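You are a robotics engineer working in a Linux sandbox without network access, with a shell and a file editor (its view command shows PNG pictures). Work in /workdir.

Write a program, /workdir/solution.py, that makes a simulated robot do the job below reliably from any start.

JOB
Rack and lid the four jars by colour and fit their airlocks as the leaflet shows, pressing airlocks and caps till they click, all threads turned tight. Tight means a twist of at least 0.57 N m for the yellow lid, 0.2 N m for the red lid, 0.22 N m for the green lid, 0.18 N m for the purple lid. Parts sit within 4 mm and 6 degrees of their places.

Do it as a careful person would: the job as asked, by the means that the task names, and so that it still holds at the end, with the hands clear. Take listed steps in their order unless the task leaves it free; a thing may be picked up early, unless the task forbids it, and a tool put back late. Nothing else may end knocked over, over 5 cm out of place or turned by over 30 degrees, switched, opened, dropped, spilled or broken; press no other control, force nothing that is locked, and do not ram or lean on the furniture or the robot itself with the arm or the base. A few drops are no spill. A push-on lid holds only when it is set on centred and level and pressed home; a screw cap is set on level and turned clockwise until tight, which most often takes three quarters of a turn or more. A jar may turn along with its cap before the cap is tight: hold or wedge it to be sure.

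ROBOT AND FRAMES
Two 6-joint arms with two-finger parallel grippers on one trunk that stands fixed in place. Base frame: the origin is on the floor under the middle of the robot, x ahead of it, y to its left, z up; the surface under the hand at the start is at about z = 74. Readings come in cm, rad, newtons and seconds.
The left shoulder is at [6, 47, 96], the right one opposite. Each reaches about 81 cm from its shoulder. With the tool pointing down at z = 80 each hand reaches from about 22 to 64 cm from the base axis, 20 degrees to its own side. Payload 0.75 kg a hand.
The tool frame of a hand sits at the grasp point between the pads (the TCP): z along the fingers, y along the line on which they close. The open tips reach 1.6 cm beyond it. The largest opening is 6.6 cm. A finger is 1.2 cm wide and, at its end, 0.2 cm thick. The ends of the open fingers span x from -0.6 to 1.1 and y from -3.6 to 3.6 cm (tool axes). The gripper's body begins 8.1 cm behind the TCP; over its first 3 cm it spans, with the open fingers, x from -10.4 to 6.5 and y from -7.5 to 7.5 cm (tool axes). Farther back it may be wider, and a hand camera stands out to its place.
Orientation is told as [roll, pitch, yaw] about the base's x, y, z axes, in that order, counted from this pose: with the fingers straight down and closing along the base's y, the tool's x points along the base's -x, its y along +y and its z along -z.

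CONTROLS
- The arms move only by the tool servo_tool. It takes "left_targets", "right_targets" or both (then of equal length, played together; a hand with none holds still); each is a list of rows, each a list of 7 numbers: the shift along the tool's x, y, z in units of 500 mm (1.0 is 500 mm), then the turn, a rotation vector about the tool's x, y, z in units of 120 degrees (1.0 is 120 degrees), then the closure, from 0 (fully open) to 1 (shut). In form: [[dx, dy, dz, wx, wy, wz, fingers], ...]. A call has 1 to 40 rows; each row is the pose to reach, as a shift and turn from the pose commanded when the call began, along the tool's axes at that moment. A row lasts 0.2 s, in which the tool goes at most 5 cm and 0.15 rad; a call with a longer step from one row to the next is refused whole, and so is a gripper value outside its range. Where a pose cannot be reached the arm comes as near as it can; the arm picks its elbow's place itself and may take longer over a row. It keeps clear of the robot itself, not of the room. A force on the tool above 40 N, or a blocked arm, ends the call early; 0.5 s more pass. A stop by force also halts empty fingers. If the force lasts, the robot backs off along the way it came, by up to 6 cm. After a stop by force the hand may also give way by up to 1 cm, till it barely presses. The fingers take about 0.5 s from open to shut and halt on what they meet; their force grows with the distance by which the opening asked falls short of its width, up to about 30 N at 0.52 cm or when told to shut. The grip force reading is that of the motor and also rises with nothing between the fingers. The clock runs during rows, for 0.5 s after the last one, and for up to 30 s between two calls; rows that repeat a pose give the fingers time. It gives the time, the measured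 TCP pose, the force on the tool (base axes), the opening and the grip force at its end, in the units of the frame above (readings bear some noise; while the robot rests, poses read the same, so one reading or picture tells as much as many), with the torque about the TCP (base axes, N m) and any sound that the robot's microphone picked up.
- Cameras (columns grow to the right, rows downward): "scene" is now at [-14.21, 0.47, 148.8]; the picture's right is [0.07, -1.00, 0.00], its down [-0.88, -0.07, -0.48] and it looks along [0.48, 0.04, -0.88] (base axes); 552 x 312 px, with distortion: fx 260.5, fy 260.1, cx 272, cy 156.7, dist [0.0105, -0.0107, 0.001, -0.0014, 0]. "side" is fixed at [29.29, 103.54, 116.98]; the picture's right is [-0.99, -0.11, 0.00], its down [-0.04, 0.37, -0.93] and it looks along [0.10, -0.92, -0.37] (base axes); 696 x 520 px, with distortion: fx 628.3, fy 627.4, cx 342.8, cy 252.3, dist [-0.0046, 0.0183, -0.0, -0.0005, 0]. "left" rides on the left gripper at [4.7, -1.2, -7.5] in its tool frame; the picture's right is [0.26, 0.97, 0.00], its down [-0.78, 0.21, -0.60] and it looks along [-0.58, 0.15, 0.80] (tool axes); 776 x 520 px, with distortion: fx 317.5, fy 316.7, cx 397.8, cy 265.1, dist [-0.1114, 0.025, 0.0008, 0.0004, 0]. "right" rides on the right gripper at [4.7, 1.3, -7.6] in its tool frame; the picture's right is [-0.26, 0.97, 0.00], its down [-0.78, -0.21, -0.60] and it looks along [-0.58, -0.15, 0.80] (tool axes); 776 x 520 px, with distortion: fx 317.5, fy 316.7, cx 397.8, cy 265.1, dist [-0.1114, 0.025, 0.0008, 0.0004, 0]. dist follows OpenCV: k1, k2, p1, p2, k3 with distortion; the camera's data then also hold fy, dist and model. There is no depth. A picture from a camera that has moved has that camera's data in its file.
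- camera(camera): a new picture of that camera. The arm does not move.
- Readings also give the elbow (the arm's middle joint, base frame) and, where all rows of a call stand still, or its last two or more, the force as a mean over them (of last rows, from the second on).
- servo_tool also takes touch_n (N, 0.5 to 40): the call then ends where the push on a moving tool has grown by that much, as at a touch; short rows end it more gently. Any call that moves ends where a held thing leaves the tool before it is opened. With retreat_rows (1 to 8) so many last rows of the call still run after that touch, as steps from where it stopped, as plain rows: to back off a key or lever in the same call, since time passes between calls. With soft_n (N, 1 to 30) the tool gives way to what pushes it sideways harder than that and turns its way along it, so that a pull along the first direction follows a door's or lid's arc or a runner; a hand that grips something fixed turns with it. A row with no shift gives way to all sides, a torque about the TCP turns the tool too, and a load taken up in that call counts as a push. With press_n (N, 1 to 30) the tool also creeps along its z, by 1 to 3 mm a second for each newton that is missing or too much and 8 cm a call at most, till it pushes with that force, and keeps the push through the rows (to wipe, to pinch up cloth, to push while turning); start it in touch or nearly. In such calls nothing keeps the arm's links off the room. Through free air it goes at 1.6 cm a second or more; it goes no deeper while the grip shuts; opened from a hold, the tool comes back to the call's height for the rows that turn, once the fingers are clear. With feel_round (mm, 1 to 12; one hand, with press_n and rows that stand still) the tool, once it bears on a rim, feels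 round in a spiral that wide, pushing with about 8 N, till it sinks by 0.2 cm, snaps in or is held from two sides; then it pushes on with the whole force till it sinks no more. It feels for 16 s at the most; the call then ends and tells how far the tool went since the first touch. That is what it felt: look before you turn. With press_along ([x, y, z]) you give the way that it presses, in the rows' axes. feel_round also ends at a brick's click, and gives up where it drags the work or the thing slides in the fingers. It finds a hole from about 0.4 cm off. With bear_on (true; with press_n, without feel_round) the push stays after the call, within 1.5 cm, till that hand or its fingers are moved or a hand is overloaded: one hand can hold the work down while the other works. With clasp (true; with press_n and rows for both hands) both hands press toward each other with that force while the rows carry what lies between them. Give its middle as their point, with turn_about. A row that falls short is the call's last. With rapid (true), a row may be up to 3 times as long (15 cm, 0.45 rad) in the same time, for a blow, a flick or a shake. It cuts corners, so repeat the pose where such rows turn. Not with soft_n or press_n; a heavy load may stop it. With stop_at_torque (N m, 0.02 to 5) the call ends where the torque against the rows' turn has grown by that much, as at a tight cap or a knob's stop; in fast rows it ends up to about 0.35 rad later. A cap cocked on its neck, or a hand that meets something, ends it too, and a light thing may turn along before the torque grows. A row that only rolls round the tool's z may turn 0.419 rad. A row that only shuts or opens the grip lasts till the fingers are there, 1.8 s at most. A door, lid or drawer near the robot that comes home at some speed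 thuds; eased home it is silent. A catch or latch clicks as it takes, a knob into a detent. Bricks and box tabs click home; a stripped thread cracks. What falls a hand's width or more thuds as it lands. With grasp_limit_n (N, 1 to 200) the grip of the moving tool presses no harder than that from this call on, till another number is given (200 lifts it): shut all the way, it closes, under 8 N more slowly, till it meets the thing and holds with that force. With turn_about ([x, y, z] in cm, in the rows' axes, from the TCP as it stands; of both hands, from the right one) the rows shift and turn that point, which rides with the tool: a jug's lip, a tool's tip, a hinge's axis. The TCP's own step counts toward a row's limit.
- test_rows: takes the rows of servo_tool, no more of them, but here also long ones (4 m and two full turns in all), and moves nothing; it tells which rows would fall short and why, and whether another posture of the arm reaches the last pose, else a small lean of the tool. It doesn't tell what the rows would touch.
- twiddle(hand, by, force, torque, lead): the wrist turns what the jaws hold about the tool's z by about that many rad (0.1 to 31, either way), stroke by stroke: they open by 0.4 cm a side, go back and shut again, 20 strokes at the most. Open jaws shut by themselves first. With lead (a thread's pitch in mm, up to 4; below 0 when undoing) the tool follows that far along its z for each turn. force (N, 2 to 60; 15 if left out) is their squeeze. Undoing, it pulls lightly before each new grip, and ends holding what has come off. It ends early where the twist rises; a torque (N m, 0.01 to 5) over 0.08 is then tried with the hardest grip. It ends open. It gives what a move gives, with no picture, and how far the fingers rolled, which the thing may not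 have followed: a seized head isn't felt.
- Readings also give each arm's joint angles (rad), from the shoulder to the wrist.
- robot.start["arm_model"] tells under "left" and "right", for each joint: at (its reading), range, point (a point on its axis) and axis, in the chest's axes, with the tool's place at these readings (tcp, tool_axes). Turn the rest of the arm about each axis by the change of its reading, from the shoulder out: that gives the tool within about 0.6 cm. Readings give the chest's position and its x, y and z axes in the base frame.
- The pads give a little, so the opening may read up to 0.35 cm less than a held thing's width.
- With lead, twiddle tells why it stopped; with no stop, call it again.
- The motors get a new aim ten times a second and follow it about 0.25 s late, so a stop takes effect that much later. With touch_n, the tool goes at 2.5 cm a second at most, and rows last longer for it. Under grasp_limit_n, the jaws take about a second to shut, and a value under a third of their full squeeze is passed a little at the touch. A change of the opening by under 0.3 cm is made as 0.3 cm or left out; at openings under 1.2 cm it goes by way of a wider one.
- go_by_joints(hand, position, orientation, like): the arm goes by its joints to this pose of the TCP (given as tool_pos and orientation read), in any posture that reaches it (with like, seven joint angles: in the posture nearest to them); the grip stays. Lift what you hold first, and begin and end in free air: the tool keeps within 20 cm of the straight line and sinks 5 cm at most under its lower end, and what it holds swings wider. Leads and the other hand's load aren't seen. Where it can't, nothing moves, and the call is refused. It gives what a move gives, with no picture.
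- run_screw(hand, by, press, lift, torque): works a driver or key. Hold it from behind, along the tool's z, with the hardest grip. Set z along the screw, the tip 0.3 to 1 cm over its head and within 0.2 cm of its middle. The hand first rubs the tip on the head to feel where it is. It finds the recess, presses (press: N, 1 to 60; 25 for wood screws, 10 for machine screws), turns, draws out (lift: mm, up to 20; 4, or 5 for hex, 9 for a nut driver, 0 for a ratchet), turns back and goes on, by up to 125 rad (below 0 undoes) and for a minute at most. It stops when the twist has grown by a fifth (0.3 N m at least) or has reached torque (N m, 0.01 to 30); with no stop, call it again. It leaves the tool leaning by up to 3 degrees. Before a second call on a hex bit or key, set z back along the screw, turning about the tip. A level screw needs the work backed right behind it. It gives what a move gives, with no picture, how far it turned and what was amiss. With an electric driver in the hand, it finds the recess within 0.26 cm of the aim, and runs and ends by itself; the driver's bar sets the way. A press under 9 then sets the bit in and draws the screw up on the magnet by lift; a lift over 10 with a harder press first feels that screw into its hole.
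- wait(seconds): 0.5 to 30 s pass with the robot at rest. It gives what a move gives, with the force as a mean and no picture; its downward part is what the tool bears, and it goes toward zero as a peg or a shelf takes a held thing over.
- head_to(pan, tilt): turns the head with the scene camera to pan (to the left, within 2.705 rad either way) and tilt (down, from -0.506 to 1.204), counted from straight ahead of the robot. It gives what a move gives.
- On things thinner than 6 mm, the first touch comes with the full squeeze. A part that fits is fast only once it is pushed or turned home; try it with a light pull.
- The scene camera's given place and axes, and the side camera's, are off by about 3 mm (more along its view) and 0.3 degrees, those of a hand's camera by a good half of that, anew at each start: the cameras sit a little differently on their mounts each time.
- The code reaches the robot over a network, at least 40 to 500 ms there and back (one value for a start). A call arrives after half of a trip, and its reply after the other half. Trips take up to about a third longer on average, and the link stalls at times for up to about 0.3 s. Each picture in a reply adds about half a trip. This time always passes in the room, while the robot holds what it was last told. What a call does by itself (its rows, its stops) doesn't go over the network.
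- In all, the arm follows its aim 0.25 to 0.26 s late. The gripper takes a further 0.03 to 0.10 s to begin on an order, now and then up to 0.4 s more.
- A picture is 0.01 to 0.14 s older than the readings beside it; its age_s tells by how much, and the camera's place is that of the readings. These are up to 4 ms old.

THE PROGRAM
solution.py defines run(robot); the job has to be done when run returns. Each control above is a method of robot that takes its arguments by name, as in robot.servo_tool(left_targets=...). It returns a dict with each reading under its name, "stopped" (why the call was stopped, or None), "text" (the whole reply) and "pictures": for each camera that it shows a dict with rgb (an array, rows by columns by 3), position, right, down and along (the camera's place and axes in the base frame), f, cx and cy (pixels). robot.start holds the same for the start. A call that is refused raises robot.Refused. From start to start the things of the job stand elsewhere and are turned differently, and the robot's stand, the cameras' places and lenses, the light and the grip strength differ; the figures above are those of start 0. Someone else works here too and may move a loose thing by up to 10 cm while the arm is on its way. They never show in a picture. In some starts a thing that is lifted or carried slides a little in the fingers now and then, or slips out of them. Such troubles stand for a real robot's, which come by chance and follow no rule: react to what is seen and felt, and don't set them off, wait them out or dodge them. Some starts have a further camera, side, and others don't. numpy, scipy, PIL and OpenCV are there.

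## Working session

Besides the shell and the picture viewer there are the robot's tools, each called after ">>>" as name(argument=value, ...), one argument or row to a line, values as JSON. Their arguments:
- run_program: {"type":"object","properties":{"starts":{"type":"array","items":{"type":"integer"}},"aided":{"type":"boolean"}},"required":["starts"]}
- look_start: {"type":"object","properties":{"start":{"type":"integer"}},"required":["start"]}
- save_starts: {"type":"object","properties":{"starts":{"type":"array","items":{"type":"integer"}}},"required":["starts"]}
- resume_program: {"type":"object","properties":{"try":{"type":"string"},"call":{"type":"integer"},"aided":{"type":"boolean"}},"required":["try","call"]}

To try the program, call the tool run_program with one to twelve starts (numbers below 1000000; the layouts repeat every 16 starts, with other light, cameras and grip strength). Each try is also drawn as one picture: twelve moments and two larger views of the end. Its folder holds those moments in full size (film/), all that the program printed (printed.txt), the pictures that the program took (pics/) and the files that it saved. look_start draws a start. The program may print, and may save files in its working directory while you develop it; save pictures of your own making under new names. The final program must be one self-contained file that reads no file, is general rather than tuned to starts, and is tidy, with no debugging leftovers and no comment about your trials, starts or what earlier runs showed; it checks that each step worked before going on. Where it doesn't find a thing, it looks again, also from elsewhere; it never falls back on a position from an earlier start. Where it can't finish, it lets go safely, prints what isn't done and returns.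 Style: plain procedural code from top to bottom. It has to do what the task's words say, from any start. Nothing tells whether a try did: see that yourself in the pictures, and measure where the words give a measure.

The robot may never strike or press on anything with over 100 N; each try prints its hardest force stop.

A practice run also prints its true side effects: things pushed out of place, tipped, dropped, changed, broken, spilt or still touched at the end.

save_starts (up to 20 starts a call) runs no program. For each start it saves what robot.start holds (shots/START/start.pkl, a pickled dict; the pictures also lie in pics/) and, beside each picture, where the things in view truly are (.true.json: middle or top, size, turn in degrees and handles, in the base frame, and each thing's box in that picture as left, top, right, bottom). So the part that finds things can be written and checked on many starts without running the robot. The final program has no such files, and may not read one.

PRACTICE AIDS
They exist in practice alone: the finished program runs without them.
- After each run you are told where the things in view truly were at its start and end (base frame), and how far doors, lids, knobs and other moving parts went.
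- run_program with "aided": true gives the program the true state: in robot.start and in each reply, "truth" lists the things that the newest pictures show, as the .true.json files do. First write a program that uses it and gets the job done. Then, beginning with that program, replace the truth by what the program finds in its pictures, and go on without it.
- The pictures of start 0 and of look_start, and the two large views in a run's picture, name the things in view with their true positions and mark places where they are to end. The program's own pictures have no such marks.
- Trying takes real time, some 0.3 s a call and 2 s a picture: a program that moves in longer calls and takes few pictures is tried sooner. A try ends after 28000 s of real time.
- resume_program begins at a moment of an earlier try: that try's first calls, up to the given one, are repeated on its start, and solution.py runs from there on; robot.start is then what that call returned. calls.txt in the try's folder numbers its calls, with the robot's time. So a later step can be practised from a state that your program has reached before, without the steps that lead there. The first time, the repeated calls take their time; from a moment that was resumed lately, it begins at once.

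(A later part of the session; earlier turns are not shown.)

```bash
cd /workdir && for s in 0 16 32 48 64; do echo == $s; sed -n '/ turn/,$p' runs/009_start$s/printed.txt | grep -v '^\.\.\.' | sed -e "s/'stopped in row \([0-9]*\) (left hand): \(.\{0,30\}\)[^']*'/r\1/; s/q6 [-0-9.]* //; s/\.0,/,/g; s/, /,/g"| cut -c1-175; done
```

```text
== 0
56 turn [40.64 26.54 86.09] F [0.4,-0.2,8.5] T [-0.37,-0.21,0.14] w 5.17 [] ([40.4,26.4,85.7],92,1) ([40.5,26.4,80.5],159,1)
63 shut [40.77 26.72 86.11] F [8.7,-5.5,-0.2] T [0.24,0.28,0.02] w 5.09 [] ([40.7,26.5,85.7],92,0) ([40.8,26.5,80.5],159,0)
65 pressed (0,20,0,0) [40.69 26.78 86.11] F [2.1,0.5,23.4] T [-0.16,0.21,0.04] w 5.09 [] ([40.6,26.6,85.7],92,0) ([40.6,26.6,80.5],159,0) ([41.3,13.1,75.8],-85,0)
66   0.25 False 0.31 [40.62 26.86 86.1 ] F [-1.3,0.5,22.1] T [0.05,-0.04,0.32] w 5.09 [] ([40.6,26.7,85.7],75,0) ([40.6,26.7,80.5],144,0) ([41.3,13.1,75.8],-85,0)
74 shut [40.74 26.64 86.2 ] F [-7.3,4.3,2.2] T [0.16,0.44,0.05] w 5.1 [] ([40.9,26.6,85.7],74,0) ([40.9,26.5,80.5],143,0)
76 pressed (0,32,0,0) [40.75 26.59 86.15] F [-0.9,1.7,2.2] T [-0.18,-0.03,0.03] w 5.1 [r6] ([40.9,26.5,85.7],73,0) ([40.9,26.5,80.5],143,0) ([41.3,13.1,75.8],-85,0)
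77   0.25 True 0.06 [40.72 26.64 86.15] F [-0.8,-0.2,2.0] T [-0.12,-0.1,0.0] w 5.1 [r5] ([40.9,26.5,85.7],70,0) ([40.8,26.5,80.5],140,0) ([41.3,13.1,75.8],-85,0)
79   0.35 True 0.07 [40.7  26.63 86.15] F [-0.4,0.5,1.2] T [-0.17,-0.03,-0.06] w 5.1 [r6] ([40.8,26.5,85.7],67,0) ([40.8,26.5,80.5],138,0) ([41.3,13.1,75.8],-85,0)
81   0.45 False 0.31 [40.81 26.74 86.32] F [0.4,-1,-7.9] T [-0.13,-0.33,-0.03] w 5.1 [] ([41,26.6,85.9],49,0) ([41,26.6,80.7],120,0) ([41.3,13.1,75.8],-85,0)
89 shut [41.02 26.72 86.17] F [-3.6,1,4.6] T [0.21,0.53,0.06] w 5.14 [] ([41,26.5,85.7],48,0) ([41,26.5,80.5],120,0)
91 pressed (0,30,9,-0.6) [40.92 26.8  86.13] F [-1.2,0,2.5] T [-0.11,-0.19,0.04] w 5.14 [r6] ([40.9,26.7,85.7],47,0) ([40.9,26.6,80.5],119,0) ([41.3,13.1,75.8],-85,0)
92   0.25 True 0.08 [40.89 26.91 86.12] F [-1.8,0.2,1.3] T [-0.15,-0.16,-0.02] w 5.14 [r6] ([40.8,26.8,85.7],43,0) ([40.8,26.8,80.5],115,0) ([41.3,13.2,75.8],-85,0)
94   0.35 True 0.06 [40.82 27.01 86.11] F [-2.3,0,2.0] T [-0.1,-0.12,-0.01] w 5.14 [r5] ([40.8,26.9,85.7],40,0) ([40.8,26.9,80.5],111,0) ([41.3,13.2,75.8],-85,0)
96   0.45 True 0.05 [40.81 27.04 86.12] F [-1.3,1.1,2.0] T [-0.14,-0.23,-0.09] w 5.14 [r5] ([40.8,26.9,85.7],37,1) ([40.7,26.9,80.5],108,1) ([41.3,13.2,75.8],-85,0)
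98   0.55 True 0.05 [40.78 27.04 86.1 ] F [-1.2,0.5,2.2] T [-0.1,-0.22,-0.03] w 5.14 [r6] ([40.7,26.9,85.7],34,0) ([40.7,26.9,80.5],106,0) ([41.3,13.2,75.8],-85,0)
100   0.65 True 0.05 [40.75 27.01 86.1 ] F [-1.3,1.2,2.6] T [-0.08,-0.12,-0.03] w 5.14 [r6] ([40.7,26.9,85.7],31,1) ([40.7,26.8,80.5],104,0) ([41.3,13.2,75.8],-85,0)
102   0.75 False 0.27 [40.75 27.02 86.05] F [-5.3,-5.9,27.1] T [-0.48,-0.14,0.6] w 5.14 [] ([40.7,26.9,85.7],16,1) ([40.6,26.8,80.5],94,1) ([41.3,13.2,75.8],-85,0)
107 up [40.91 26.76 91.57] F [0.5,1.6,-10.0] T [-0.1,-0.34,-0.03] w 6.59 [] ([40.8,26.6,85.7],15,0) ([40.8,26.6,80.5],93,0) ([41.3,13.2,75.8],-85,0)
== 16
56 turn [40.7  26.51 86.06] F [8.3,-3.9,8.1] T [-0.02,0.17,0.11] w 5.17 [] ([40.6,26.5,85.7],93,1) ([40.7,26.5,80.5],159,1)
62 shut [40.88 26.89 86.16] F [9.8,-5.4,-0.6] T [-0.15,-0.11,0.08] w 5.17 [] ([40.8,26.8,85.7],105,0) ([40.8,26.9,80.5],170,0)
64 pressed (4,32,0,0.4) [40.88 27.24 86.13] F [-3.9,0.2,36.3] T [0.21,0.35,0.12] w 5.17 [] ([40.8,27.1,85.8],105,2) ([40.8,26.9,80.6],170,2) ([41.2,13.2,75.8],-85,0)
65   0.25 False 0.29 [40.6  27.2  86.06] F [-4.1,-2,32.7] T [0.27,-0.1,0.5] w 5.17 [] ([40.5,27.1,85.7],88,2) ([40.5,27,80.6],159,2) ([41.2,13.2,75.8],-85,0)
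74 shut [40.71 26.87 86.  ] F [4.8,-1.5,0.1] T [-0.2,-0.3,-0.03] w 5.14 [] ([40.7,26.9,85.7],87,1) ([40.7,26.8,80.5],157,1)
76 pressed (4,32,4,0) [40.74 27.59 86.11] F [1.5,-4.4,38.5] T [0.26,0.23,0.07] w 5.14 [] ([40.7,27.5,85.8],87,4) ([40.7,27.1,80.7],157,4) ([41.2,13.3,75.8],-85,0)
77   0.25 False 0.28 [40.6  27.55 86.01] F [-7.3,-2.2,29.9] T [-0.07,-0.07,0.63] w 5.14 [] ([40.5,27.4,85.8],71,3) ([40.5,27.1,80.6],145,3) ([41.2,13.3,75.8],-85,0)
82 up [40.56 26.9  91.5 ] F [2,-1.6,-8.2] T [-0.14,-0.21,0.01] w 6.6 [] ([40.4,26.8,85.7],71,0) ([40.4,26.8,80.5],145,0) ([41.2,13.3,75.8],-85,0)
== 32
58 turn [40.63 26.64 85.84] F [-0.7,0.8,5.9] T [-0.19,-0.07,0.08] w 5.17 [] ([40.6,26.7,85.7],94,1) ([40.7,26.7,80.5],167,1)
65 shut [40.74 26.72 85.8 ] F [7.9,-5.4,-0.6] T [-0.01,-0.21,-0.04] w 5.08 [] ([40.7,26.8,85.7],93,1) ([40.7,26.7,80.5],166,1)
67 pressed (8,32,2,0) [40.74 27.89 85.97] F [-1.2,0,0.6] T [-0.05,-0.08,0.02] w 5.08 [r6] ([40.7,27.9,85.9],93,8) ([40.8,27.2,80.8],166,8) ([41.4,13.1,75.8],-85,0)
68   0.25 True 0.06 [40.64 27.81 85.98] F [-0.2,0,1.3] T [-0.07,-0.09,-0.01] w 5.08 [r5] ([40.6,27.8,85.9],89,8) ([40.7,27.2,80.8],162,7) ([41.4,13.1,75.8],-85,0)
70   0.35 True 0.04 [40.66 27.76 85.95] F [-0.5,0.8,0.6] T [-0.12,-0.18,0.01] w 5.08 [r5] ([40.6,27.8,85.9],87,7) ([40.7,27.1,80.7],160,7) ([41.4,13.1,75.8],-85,0)
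72   0.45 True 0.05 [40.72 27.71 85.9 ] F [-0.5,0.8,-0.7] T [-0.17,-0.22,0.04] w 5.08 [r6] ([40.7,27.7,85.9],85,7) ([40.7,27.1,80.7],158,7) ([41.4,13.1,75.8],-85,0)
74   0.55 True 0.06 [40.67 27.63 85.85] F [2.4,-0.7,2.1] T [0.02,0.05,-0.05] w 5.05 [r7] ([40.6,27.7,85.9],82,6) ([40.7,27.1,80.7],156,6) ([41.4,13.1,75.8],-85,0)
76   0.65 True 0.06 [40.69 27.64 85.84] F [-0.7,0.4,1.3] T [-0.05,-0.08,-0.01] w 5.05 [r7] ([40.6,27.7,85.9],79,7) ([40.7,27.1,80.7],153,6) ([41.4,13.1,75.8],-85,0)
78   0.75 True 0.07 [40.66 27.65 85.83] F [0.2,-0.5,0.2] T [-0.03,-0.02,0.03] w 5.05 [r7] ([40.6,27.7,85.9],75,7) ([40.7,27.1,80.7],149,7) ([41.4,13.1,75.8],-85,0)
80   0.90 True 0.09 [40.57 27.67 85.83] F [0.3,0.2,0.8] T [-0.07,-0.03,0.01] w 5.05 [r8] ([40.5,27.7,85.9],70,7) ([40.6,27.1,80.7],145,7) ([41.4,13.1,75.8],-85,0)
82   1.10 True 0.04 [40.56 27.65 85.82] F [-0.5,-0.3,0.9] T [-0.09,-0.08,0.01] w 5.05 [r5] ([40.5,27.7,85.9],68,7) ([40.6,27.1,80.7],143,7) ([41.4,13.1,75.8],-85,0)
91 shut [40.97 26.87 85.98] F [8.3,-4.5,-0.6] T [0.05,0.31,0.06] w 5.08 [] ([40.8,26.9,85.7],69,0) ([40.8,26.8,80.6],144,0)
93 pressed (8,20,2,0) [41.11 28.01 86.13] F [0.1,-0.1,26.6] T [-0.11,-0.06,0.06] w 5.08 [] ([40.9,28,85.9],69,8) ([41,27.3,80.8],144,8) ([41.4,13.2,75.8],-85,0)
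94   0.25 True 0.19 [41.   27.98 86.12] F [-1.3,0.5,1.8] T [-0.04,-0.11,0.04] w 5.08 [r12] ([40.8,28,85.9],58,8) ([40.8,27.3,80.8],134,8) ([41.4,13.2,75.8],-85,0)
96   0.35 False 0.28 [40.99 27.93 86.12] F [6.8,-6.4,19.5] T [-0.17,0.5,0.37] w 5.08 [] ([40.8,28,85.9],42,8) ([40.8,27.2,80.8],118,8) ([41.4,13.2,75.8],-85,0)
101 up [41.05 26.72 91.98] F [0.2,0.4,-8.7] T [-0.22,-0.26,-0.04] w 6.58 [] ([40.8,26.8,85.7],42,0) ([40.8,26.8,80.5],117,0) ([41.4,13.2,75.8],-85,0)
== 48
57 turn [40.89 26.73 86.14] F [-5.1,3.6,4.5] T [-0.4,-0.51,0.14] w 5.13 [] ([40.7,26.7,85.7],98,0) ([40.7,26.6,80.5],164,0)
63 shut [40.67 26.62 86.01] F [14.3,-8.3,-1.1] T [0.28,0.13,-0.09] w 5.08 [] ([40.7,26.6,85.7],97,0) ([40.7,26.6,80.5],163,0)
65 pressed (12,30,1,0) [40.68 28.53 86.24] F [-1.1,1.6,1.2] T [-0.04,-0.13,0.01] w 5.08 [r6] ([40.7,28.4,85.9],97,11) ([40.8,27.4,80.8],163,11) ([41.4,13.1,75.8],-85,0)
66   0.25 True 0.06 [40.64 28.52 86.24] F [-0.5,0.4,-0.6] T [0.02,-0.06,-0.03] w 5.08 [r6] ([40.6,28.4,85.9],94,11) ([40.7,27.4,80.8],161,11) ([41.4,13.1,75.8],-85,0)
68   0.35 True 0.05 [40.62 28.5  86.24] F [-0.8,0.8,0.7] T [-0.01,-0.05,0.0] w 5.08 [r5] ([40.6,28.4,85.9],91,11) ([40.7,27.4,80.8],159,11) ([41.4,13.1,75.8],-85,0)
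70   0.45 True 0.05 [40.61 28.5  86.24] F [-0.8,0.2,1.0] T [0,-0.16,0.0] w 5.08 [r5] ([40.6,28.4,85.9],88,11) ([40.7,27.4,80.8],157,11) ([41.4,13.1,75.8],-85,0)
72   0.55 True 0.07 [40.6  28.5  86.23] F [-1,0.8,0.8] T [0,-0.12,0.0] w 5.08 [r6] ([40.6,28.4,85.9],84,11) ([40.7,27.4,80.8],154,11) ([41.4,13.1,75.8],-85,0)
74   0.65 True 0.06 [40.6  28.48 86.22] F [-0.4,0.1,0.5] T [-0.01,-0.11,-0.02] w 5.08 [r6] ([40.6,28.4,85.9],80,11) ([40.7,27.4,80.8],151,11) ([41.4,13.1,75.8],-85,0)
76   0.75 True 0.06 [40.6  28.46 86.2 ] F [0.2,0.7,-0.3] T [-0.01,-0.1,-0.03] w 5.08 [r7] ([40.6,28.3,85.9],76,11) ([40.7,27.4,80.8],150,11) ([41.4,13.1,75.8],-85,0)
78   0.90 True 0.12 [40.62 28.51 86.19] F [-0.7,0.9,1.1] T [-0.01,-0.09,-0.04] w 5.08 [r10] ([40.6,28.4,85.9],69,11) ([40.7,27.4,80.8],145,11) ([41.4,13.1,75.8],-85,0)
80   1.10 True 0.04 [40.64 28.46 86.17] F [-1.1,-0.2,0.7] T [-0.09,-0.18,-0.02] w 5.08 [r6] ([40.7,28.4,85.9],67,11) ([40.7,27.4,80.8],143,11) ([41.4,13.1,75.8],-85,0)
Traceback (most recent call last):
  File "solution.py",line 867,in run
    experiment(logged(robot))
    ~~~~~~~~~~^^^^^^^^^^^^^^^
  File "solution.py",line 931,in experiment
    follow({h: [true_angles(h)] * 3},1,dn(3)); spin(0,3)
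                                                 ~~~~^^^^^^
  File "solution.py",line 912,in spin
    follow({h: goal_angles(h,np.array([turned_about(g,axis,[0,0,-by * (i + 1) / n]) for i in range(n)]))},2,dn(push),**kw)
    ~~~~~~^^^^^^^^^^^^^^^^^^^^^^^^^^^^^^^^^^^^^^^^^^^^^^^^^^^^^^^^^^^^^^^^^^^^^^^^^^^^^^^^^^^^^^^^^^^^^^^^^^^^^^^^^^^^^^^^^^^^^^^^
  File "solution.py",line 786,in follow
    if send_rows(steps,**options)["stopped"]:
       ~~~~~~~~~^^^^^^^^^^^^^^^^^^
  File "solution.py",line 770,in send_rows
    reading = ROBOT["robot"].servo_tool(**targets,**options)
  File "solution.py",line 835,in call
    r = getattr(robot,name)(**kw)
Refused: row 1 steps farther than a row can; nothing moved

== 64
59 turn [52.08 25.52 76.01] F [-10.4,4,4.0] T [-0.06,-0.32,-0.06] w 0.0 [] ([55.4,23.5,74.9],-115,0) ([41.1,14.5,81.1],-100,30)
67 shut [59.48 24.9  75.85] F [-13.7,5.9,7.5] T [0.16,-0.39,-0.01] w 5.09 [] ([59.9,25.2,75.0],-106,0) ([41.1,14.5,81.1],-100,30)
68 turn [59.6  24.57 75.87] F [3.5,-3,12.4] T [-0.35,-0.07,0.33] w 5.09 [] ([59.9,24.1,75.0],169,1) ([41.1,14.5,81.1],-100,30)
75 shut [60.36 25.01 75.84] F [-6.1,2.3,5.7] T [0.08,-0.07,0.02] w 5.15 [] ([60.1,24.9,75.0],179,0) ([41.1,14.5,81.1],-100,30)
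77 pressed (5,25,3,0) [60.42 25.66 76.05] F [-11.3,0.6,32.7] T [0.41,0.18,0.04] w 5.15 [] ([60.1,25.5,75.2],179,5) ([41.1,14.5,81.1],-100,30) ([40.8,11.8,75.8],-86,0)
78   0.25 False 0.28 [59.73 25.58 75.97] F [-7,-2.2,29.4] T [0.5,-0.17,0.64] w 5.15 [] ([59.3,25.5,75.1],162,4) ([41.1,14.5,81.1],-100,30) ([40.8,11.8,75.8],-86,0)
88 shut [59.27 25.21 76.1 ] F [-25.8,12.2,3.1] T [-0.13,-0.33,-0.02] w 5.19 [] ([59.3,25.2,75.2],162,0) ([41.1,14.5,81.1],-100,30)
90 pressed (10,32,3,0.3) [59.   25.62 76.28] F [3.4,-0.6,2.8] T [0.03,-0.14,0.09] w 5.19 [r6] ([59,25.5,75.4],161,10) ([41.1,14.5,81.1],-100,30) ([40.8,11.8,75.8],-86,0)
91   0.25 True 0.05 [58.86 25.6  76.31] F [0.6,0.6,2.2] T [0.1,0.31,-0.03] w 5.19 [r6] ([58.9,25.5,75.4],158,10) ([41.1,14.5,81.1],-100,30) ([40.8,11.8,75.8],-86,0)
93   0.35 True 0.04 [58.78 25.58 76.29] F [-2.2,0.9,1.5] T [0.05,0.1,0.01] w 5.19 [r5] ([58.8,25.5,75.4],156,10) ([41.1,14.5,81.1],-100,30) ([40.8,11.8,75.8],-86,0)
95   0.45 True 0.05 [58.69 25.59 76.31] F [1,0.3,3.0] T [0.15,0.3,-0.07] w 5.19 [r6] ([58.7,25.5,75.4],154,10) ([41.1,14.5,81.1],-100,30) ([40.8,11.8,75.8],-86,0)
97   0.55 True 0.04 [58.62 25.59 76.29] F [-1.9,1.9,3.2] T [0.11,0.02,0.04] w 5.19 [r5] ([58.6,25.5,75.4],152,10) ([41.1,14.5,81.1],-100,30) ([40.8,11.8,75.8],-86,0)
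99   0.65 True 0.04 [58.55 25.59 76.3 ] F [-2.2,1.1,2.6] T [0.09,0.19,-0.02] w 5.19 [r5] ([58.6,25.5,75.4],150,10) ([41.1,14.5,81.1],-100,30) ([40.8,11.8,75.8],-86,0)
101   0.75 True 0.05 [58.52 25.58 76.3 ] F [-0.5,0.9,2.0] T [0.08,0.06,0.05] w 5.19 [r5] ([58.5,25.5,75.4],149,10) ([41.1,14.5,81.1],-100,30) ([40.8,11.8,75.8],-86,0)
103   0.90 True 0.03 [58.5  25.58 76.29] F [-1.3,1.5,2.1] T [0.03,0.01,0.05] w 5.19 [r5] ([58.5,25.5,75.4],148,10) ([41.1,14.5,81.1],-100,30) ([40.8,11.8,75.8],-86,0)
105   1.10 True 0.03 [58.5  25.57 76.29] F [-0.8,1,1.3] T [0.1,0.13,0.01] w 5.19 [r5] ([58.5,25.4,75.4],147,10) ([41.1,14.5,81.1],-100,30) ([40.8,11.8,75.8],-86,0)
Traceback (most recent call last):
  File "solution.py",line 867,in run
    experiment(logged(robot))
    ~~~~~~~~~~^^^^^^^^^^^^^^^
  File "solution.py",line 931,in experiment
    follow({h: [true_angles(h)] * 3},1,dn(3)); spin(0,3)
                                                 ~~~~^^^^^^
  File "solution.py",line 912,in spin
    follow({h: goal_angles(h,np.array([turned_about(g,axis,[0,0,-by * (i + 1) / n]) for i in range(n)]))},2,dn(push),**kw)
    ~~~~~~^^^^^^^^^^^^^^^^^^^^^^^^^^^^^^^^^^^^^^^^^^^^^^^^^^^^^^^^^^^^^^^^^^^^^^^^^^^^^^^^^^^^^^^^^^^^^^^^^^^^^^^^^^^^^^^^^^^^^^^^
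  File "solution.py",line 786,in follow
    if send_rows(steps,**options)["stopped"]:
       ~~~~~~~~~^^^^^^^^^^^^^^^^^^
  File "solution.py",line 770,in send_rows
    reading = ROBOT["robot"].servo_tool(**targets,**options)
  File "solution.py",line 835,in call
    r = getattr(robot,name)(**kw)
Refused: row 1 steps farther than a row can; nothing moved
```

```bash
cd /workdir && ls && wc -l src/* ex/* && cat src/a_basics.py src/b_shapes.py
```

```text
boxpose.py
dev.py
ex
exp.sh
kin0.py
lst.py
mont.py
pics
runs
shots
solution.py
src
start0
t1.py
t10.py
t11.py
t12.py
t2.py
t3.py
t4.py
t5.py
t6.py
t7.py
t8.py
t9.py
v
  150 src/a_basics.py
   94 src/b_shapes.py
  237 src/c_vision.py
  234 src/d_world.py
  107 src/f_motion.py
   37 src/k.py
   71 src/x_dev.py
   51 ex/e1.py
   17 ex/e2.py
   46 ex/e3.py
   61 ex/e4.py
   40 ex/e5.py
 1145 total
"""Racks four jars by colour, screws their lids on and fits airlocks, floats and dust caps.

Lengths are in cm, angles in rad. A pose is a 4 x 4 matrix in the base frame.
"""
import cv2
import numpy as np

UP = np.array([0.0, 0.0, 1.0])
DEG = np.pi / 180
HANDS = ("left", "right")
OTHER = {"left": "right", "right": "left"}
COLOURS = ("yellow", "red", "green", "purple")
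TABLE_Z = 74.0


# ---------------------------------------------------------------- geometry

def unit(v):
    v = np.asarray(v, float)
    return v / (np.linalg.norm(v, axis=-1, keepdims=True) + 1e-12)


def norm(v):
    return np.linalg.norm(v, axis=-1)


def turn(vector):
    return cv2.Rodrigues(np.asarray(vector, float))[0]


def turn_vector(rotation):
    sine = np.array([rotation[2, 1] - rotation[1, 2], rotation[0, 2] - rotation[2, 0],
                     rotation[1, 0] - rotation[0, 1]]) / 2
    cosine = (np.trace(rotation) - 1) / 2
    if cosine < -0.99:
        return cv2.Rodrigues(np.ascontiguousarray(rotation))[0].ravel()
    return unit(sine) * np.arctan2(norm(sine), cosine)


def angle_between(a, b):
    return np.arctan2(norm(np.cross(a, b)), np.dot(a, b))


def turn_onto(a, b):
    """The shortest rotation that takes direction a to direction b."""
    axis = np.cross(a, b)
    if norm(axis) < 1e-6:
        axis = np.cross(a, [0.6, 0.8, 0.01])
    return turn(unit(axis) * angle_between(a, b))


def pose(position, rotation=None):
    result = np.eye(4)
    result[:3, 3] = position
    if rotation is not None:
        result[:3, :3] = rotation
    return result


def inverse(frame):
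    return pose(-frame[:3, :3].T @ frame[:3, 3], frame[:3, :3].T)


def to_outer(frame, points):
    return np.asarray(points) @ frame[:3, :3].T + frame[:3, 3]


def to_inner(frame, points):
    return (np.asarray(points) - frame[:3, 3]) @ frame[:3, :3]


def shifted(frame, shift):
    return pose(frame[:3, 3] + shift, frame[:3, :3])


def nudged(frame, step):
    """The frame after a shift step[:3] and a turn step[3:] about its own origin."""
    return pose(frame[:3, 3] + step[:3], turn(step[3:]) @ frame[:3, :3])


def step_between(a, b):
    return np.r_[b[:3, 3] - a[:3, 3], turn_vector(b[:3, :3] @ a[:3, :3].T)]


def turned_about(frame, point, vector):
    rotation = turn(vector)
    return pose(point + rotation @ (frame[:3, 3] - point), rotation @ frame[:3, :3])


def ramp(value, low, high):
    return np.clip((value - low) / (high - low), 0, 1)


# ---------------------------------------------------------------- the arms' kinematics

TOOL_DOWN = np.diag([-1.0, 1.0, -1.0])
SHOULDER = {"left": np.array([6.0, 47.0, 96.0]), "right": np.array([6.0, -47.0, 96.0])}
JOINT_SIGN = {"left": np.array([-1, 1, 1, -1, 1, -1]), "right": np.ones(6)}
JOINT_AXIS = (2, 1, 1, 2, 1, 2)
LINKS = np.array([[0, 0, 0], [5.95, 0, 30], [0, 0, 20], [0, 0, 10], [0, 0, 10.48], [0, 0, 9.5]])
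JOINT_LOW = np.array([-3.054, -1.815, 0.035, -3.054, -1.833, -3.054])
JOINT_HIGH = np.array([3.054, 1.222, 3.107, 3.054, 2.199, 3.054])


def arm_chain(hand, angles):
    """The tool's pose, and a point on and the direction of each joint's axis."""
    point, rotation, points, axes = SHOULDER[hand], np.eye(3), [], []
    for angle, axis, link in zip(angles, JOINT_AXIS, LINKS):
        points.append(point)
        axes.append(rotation[:, axis])
        rotation = rotation @ turn(np.eye(3)[axis] * angle)
        point = point + rotation @ link
    return pose(point, rotation), np.array(points), np.array(axes)


def tool_at(hand, angles):
    return arm_chain(hand, angles)[0]


def jacobian(hand, angles):
    tool, points, axes = arm_chain(hand, angles)
    return np.r_[np.cross(axes, tool[:3, 3] - points).T, axes.T]


def angles_for(hand, tools):
    """Joint angles (elbow up, wrist bent down) for one or many tool poses; nan where out of reach."""
    upper, fore, bend = np.hypot(5.95, 30), 30.0, np.arctan2(5.95, 30)
    wrist = tools[..., :3, 3] - 19.98 * tools[..., :3, 2] - SHOULDER[hand]
    cosine = (norm(wrist) ** 2 - upper ** 2 - fore ** 2) / (2 * upper * fore)
    elbow = np.arccos(np.where(abs(cosine) <= 1, cosine, np.nan))
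    waist = np.arctan2(wrist[..., 1], wrist[..., 0])
    lift = (np.arctan2(norm(wrist[..., :2]), wrist[..., 2])
            - np.arctan2(fore * np.sin(elbow), upper + fore * cosine))
    pitch = lift + elbow
    out = np.stack([np.cos(waist), np.sin(waist), 0 * waist], -1)
    forearm = np.stack([out * np.cos(pitch)[..., None] - UP * np.sin(pitch)[..., None], np.cross(UP, out),
                        out * np.sin(pitch)[..., None] + UP * np.cos(pitch)[..., None]], -2)
    m = forearm @ tools[..., :3, :3]
    return np.stack([waist, lift - bend, elbow + bend, np.arctan2(m[..., 1, 2], m[..., 0, 2]),
                     np.arccos(np.clip(m[..., 2, 2], -1, 1)), np.arctan2(m[..., 2, 1], -m[..., 2, 0])], -1)


def read_pose(reading, hand):
    roll, pitch, yaw = reading[hand + "_orientation"]
    rotation = turn([0, 0, yaw]) @ turn([0, pitch, 0]) @ turn([roll, 0, 0]) @ TOOL_DOWN
    return pose(reading[hand + "_tool_pos"], rotation)


def read_angles(reading, hand):
    return np.array(reading[hand + "_joint angles"])[[0, 1, 3, 4, 5, 6]] * JOINT_SIGN[hand]


# ---------------------------------------------------------------- what the things look like
# A shape has its origin in its middle and its z along its axis. An edge point is a row of
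# position, tangent, the normals of the two faces that meet there, the direction out of the
# marked region, the cue when it is an outline, the cue when both faces show, and its own number.

CUES = ("none", "own", "crease", "darker", "brighter", "line", "pale line", "greyer", "hole", "top") + COLOURS
CUE = {name: number for number, name in enumerate(CUES)}
SOCKET_X = dict(zip(COLOURS, (-13.5, -4.5, 4.5, 13.5)))
SOCKET_Y = 0.6


def edge_rows(points, tangents, face_a, face_b, outward, outline, inner):
    columns = np.broadcast_arrays(points, tangents, face_a, face_b, outward)
    return np.hstack([*columns, np.tile([CUE[outline], CUE[inner]], (len(points), 1))])


def ring(radius, z, face_a, face_b, outward, outline, inner, count=36, x=0.0, y=0.0):
    """A circular edge; faces and outward are given as (radial, axial)."""
    angle = np.arange(count) * 2 * np.pi / count
    radial = np.c_[np.cos(angle), np.sin(angle), 0 * angle]
    a, b, out = (radial * v[0] + UP * v[1] for v in (face_a, face_b, outward))
    return edge_rows(radial * radius + [x, y, z], np.cross(UP, radial), a, b, out, outline, inner)


def straight(start, end, face_a, face_b, outward, outline, inner, spacing):
    count = max(2, int(norm(end - start) / spacing))
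    points = start + np.outer((np.arange(count) + 1) / (count + 1), end - start)
    return edge_rows(points, unit(end - start), face_a, face_b, outward, outline, inner)


def rectangle_sides(middle, half_x, half_y):
    for out in np.array([[1.0, 0, 0], [0, 1, 0], [-1, 0, 0], [0, -1, 0]]):
        centre, along = middle + out * [half_x, half_y, 0], np.cross(UP, out) * [half_x, half_y, 0]
        yield centre - along, centre + along, out


def wooden_top(middle, half_x, half_y):
    return [straight(a, b, UP, out, out - UP, "darker", "brighter", 1.2)
            for a, b, out in rectangle_sides(np.array(middle), half_x, half_y)]


def drum_edges(radius, low, high):
    return [ring(radius, high - 0.05, (0, 1), (1, 0), (1, -1), "own", "crease"),
            ring(radius, low, (0, -1), (1, 0), (1, 1), "own", "none")]


def rack_edges():
    edges = wooden_top([0, 0, 1.8], 18, 5)
    for colour, x in SOCKET_X.items():
        edges.append(ring(2.95, 1.8, (0, 1), (0, 1), (1, 0), "none", "darker", 24, x, SOCKET_Y))
        edges += [straight(a, b, UP, UP, out, "none", colour, 0.7)
                  for a, b, out in rectangle_sides(np.array([x, -3.82, 1.82]), 2.6, 0.87)]
    return edges


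def shape(edges, flanks=(), drums=(), boxes=()):
    """flanks: (radius, z, radius, z, cue); drums: (radius, low, high); boxes: (middle, half sizes)."""
    rows = np.vstack([np.c_[edge, np.full(len(edge), number)] for number, edge in enumerate(edges)])
    radius = max([drum[0] for drum in drums] + [norm(box[1][:2]) for box in boxes])
    half = max([drum[2] for drum in drums] + [box[1][2] for box in boxes[:1]])
    return {"edges": rows, "flanks": flanks, "drums": drums, "boxes": boxes, "radius": radius, "half": half}


SHAPES = {
    "rack": shape(rack_edges(), boxes=[([0, 0, 0], [18, 5, 1.8])]),
    "board": shape(wooden_top([0, 0, 0.5], 11.6, 12.8), boxes=[([0, 0, 0], [11.6, 12.8, 0.5])]),
    "holder": shape(wooden_top([0, 0, 0.5], 11.6, 12.8), boxes=[([0, 0, 0], [11.6, 12.8, 0.5]), ([0, 9.1, 2], [11, 1.6, 1.5])]),
    "jar": shape([ring(2.81, 1.88, (1, 0), (1, 0), (0, 1), "none", "own", 48),
                  ring(2.81, -0.3, (1, 0), (1, 0), (0, -1), "none", "own", 48),
                  ring(2.08, 5.48, (0, 0), (0, 0), (1, 0), "none", "line")],
                 flanks=[(2.81, -0.2, 2.81, 1.8, "own")], drums=[(2.8, -5.5, 3.4), (2.3, 3.4, 5.5)]),
    "lid": shape(drum_edges(2.585, -0.95, 0.65)
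                 + [ring(1.04, 0.95, (0, 1), (1, 0), (1, 0), "hole", "none", 24),
                    ring(1.04, 0.7, (0, 1), (1, 0), (1, -1), "none", "hole", 24)],
                 flanks=[(2.58, -0.85, 2.58, 0.55, "own")], drums=[(2.6, -0.95, 0.65), (1.0, 0.65, 0.95)]),
    "airlock": shape([ring(1.58, 1.7, (1, 0), (1, 0), (0, 1), "none", "line", 48),
                      ring(1.58, 4.5, (0, 1), (1, 0), (1, -1), "greyer", "none"),
                      ring(1.51, 4.55, (0, 1), (0, 1), (1, 0), "none", "pale line"),
                      ring(0.35, -4.5, (0, -1), (1, 0), (1, 1), "greyer", "none", 12)],
                     flanks=[(1.53, -0.6, 1.53, 4.3, "greyer"), (0.85, -1.9, 1.6, -0.85, "greyer"),
                             (0.35, -4.4, 0.47, -2.0, "greyer")],
                     drums=[(1.6, -0.9, 4.5), (1.0, -1.8, -0.9), (0.4, -4.5, -1.8)]),
    "float": shape(drum_edges(1.06, -1.7, 1.7), flanks=[(1.05, -1.6, 1.05, 1.6, "own")], drums=[(1.1, -1.7, 1.7)]),
    "cap": shape([ring(1.88, 0.55, (0, 1), (0, 1), (1, 0), "top", "top", 48)], drums=[(1.9, -0.6, 0.6)]),
}
SEE_THROUGH = ("jar", "airlock")

# One finger as two convex pieces: x, distance outward from its tip's inner face, z.
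FINGER = (np.array([[0.85, 0, 1.9], [-0.2, 0, 1.8], [0.85, 0.25, 1.9], [-2.1, 0.65, -5.2], [2.0, 0.5, -3.6],
                    [2.0, 2.3, -3.6], [-2.1, 3.0, -5.2]]),
          np.array([[2.0, 0.5, -3.6], [2.0, 2.3, -3.6], [2.65, 0.65, -4.7], [2.65, 3.0, -4.7], [2.6, 3.2, -5.6],
                    [1.9, 3.4, -7.3], [1.9, 0.75, -7.3], [-2.1, 0.65, -5.2], [-2.1, 0.75, -7.3]]))
```

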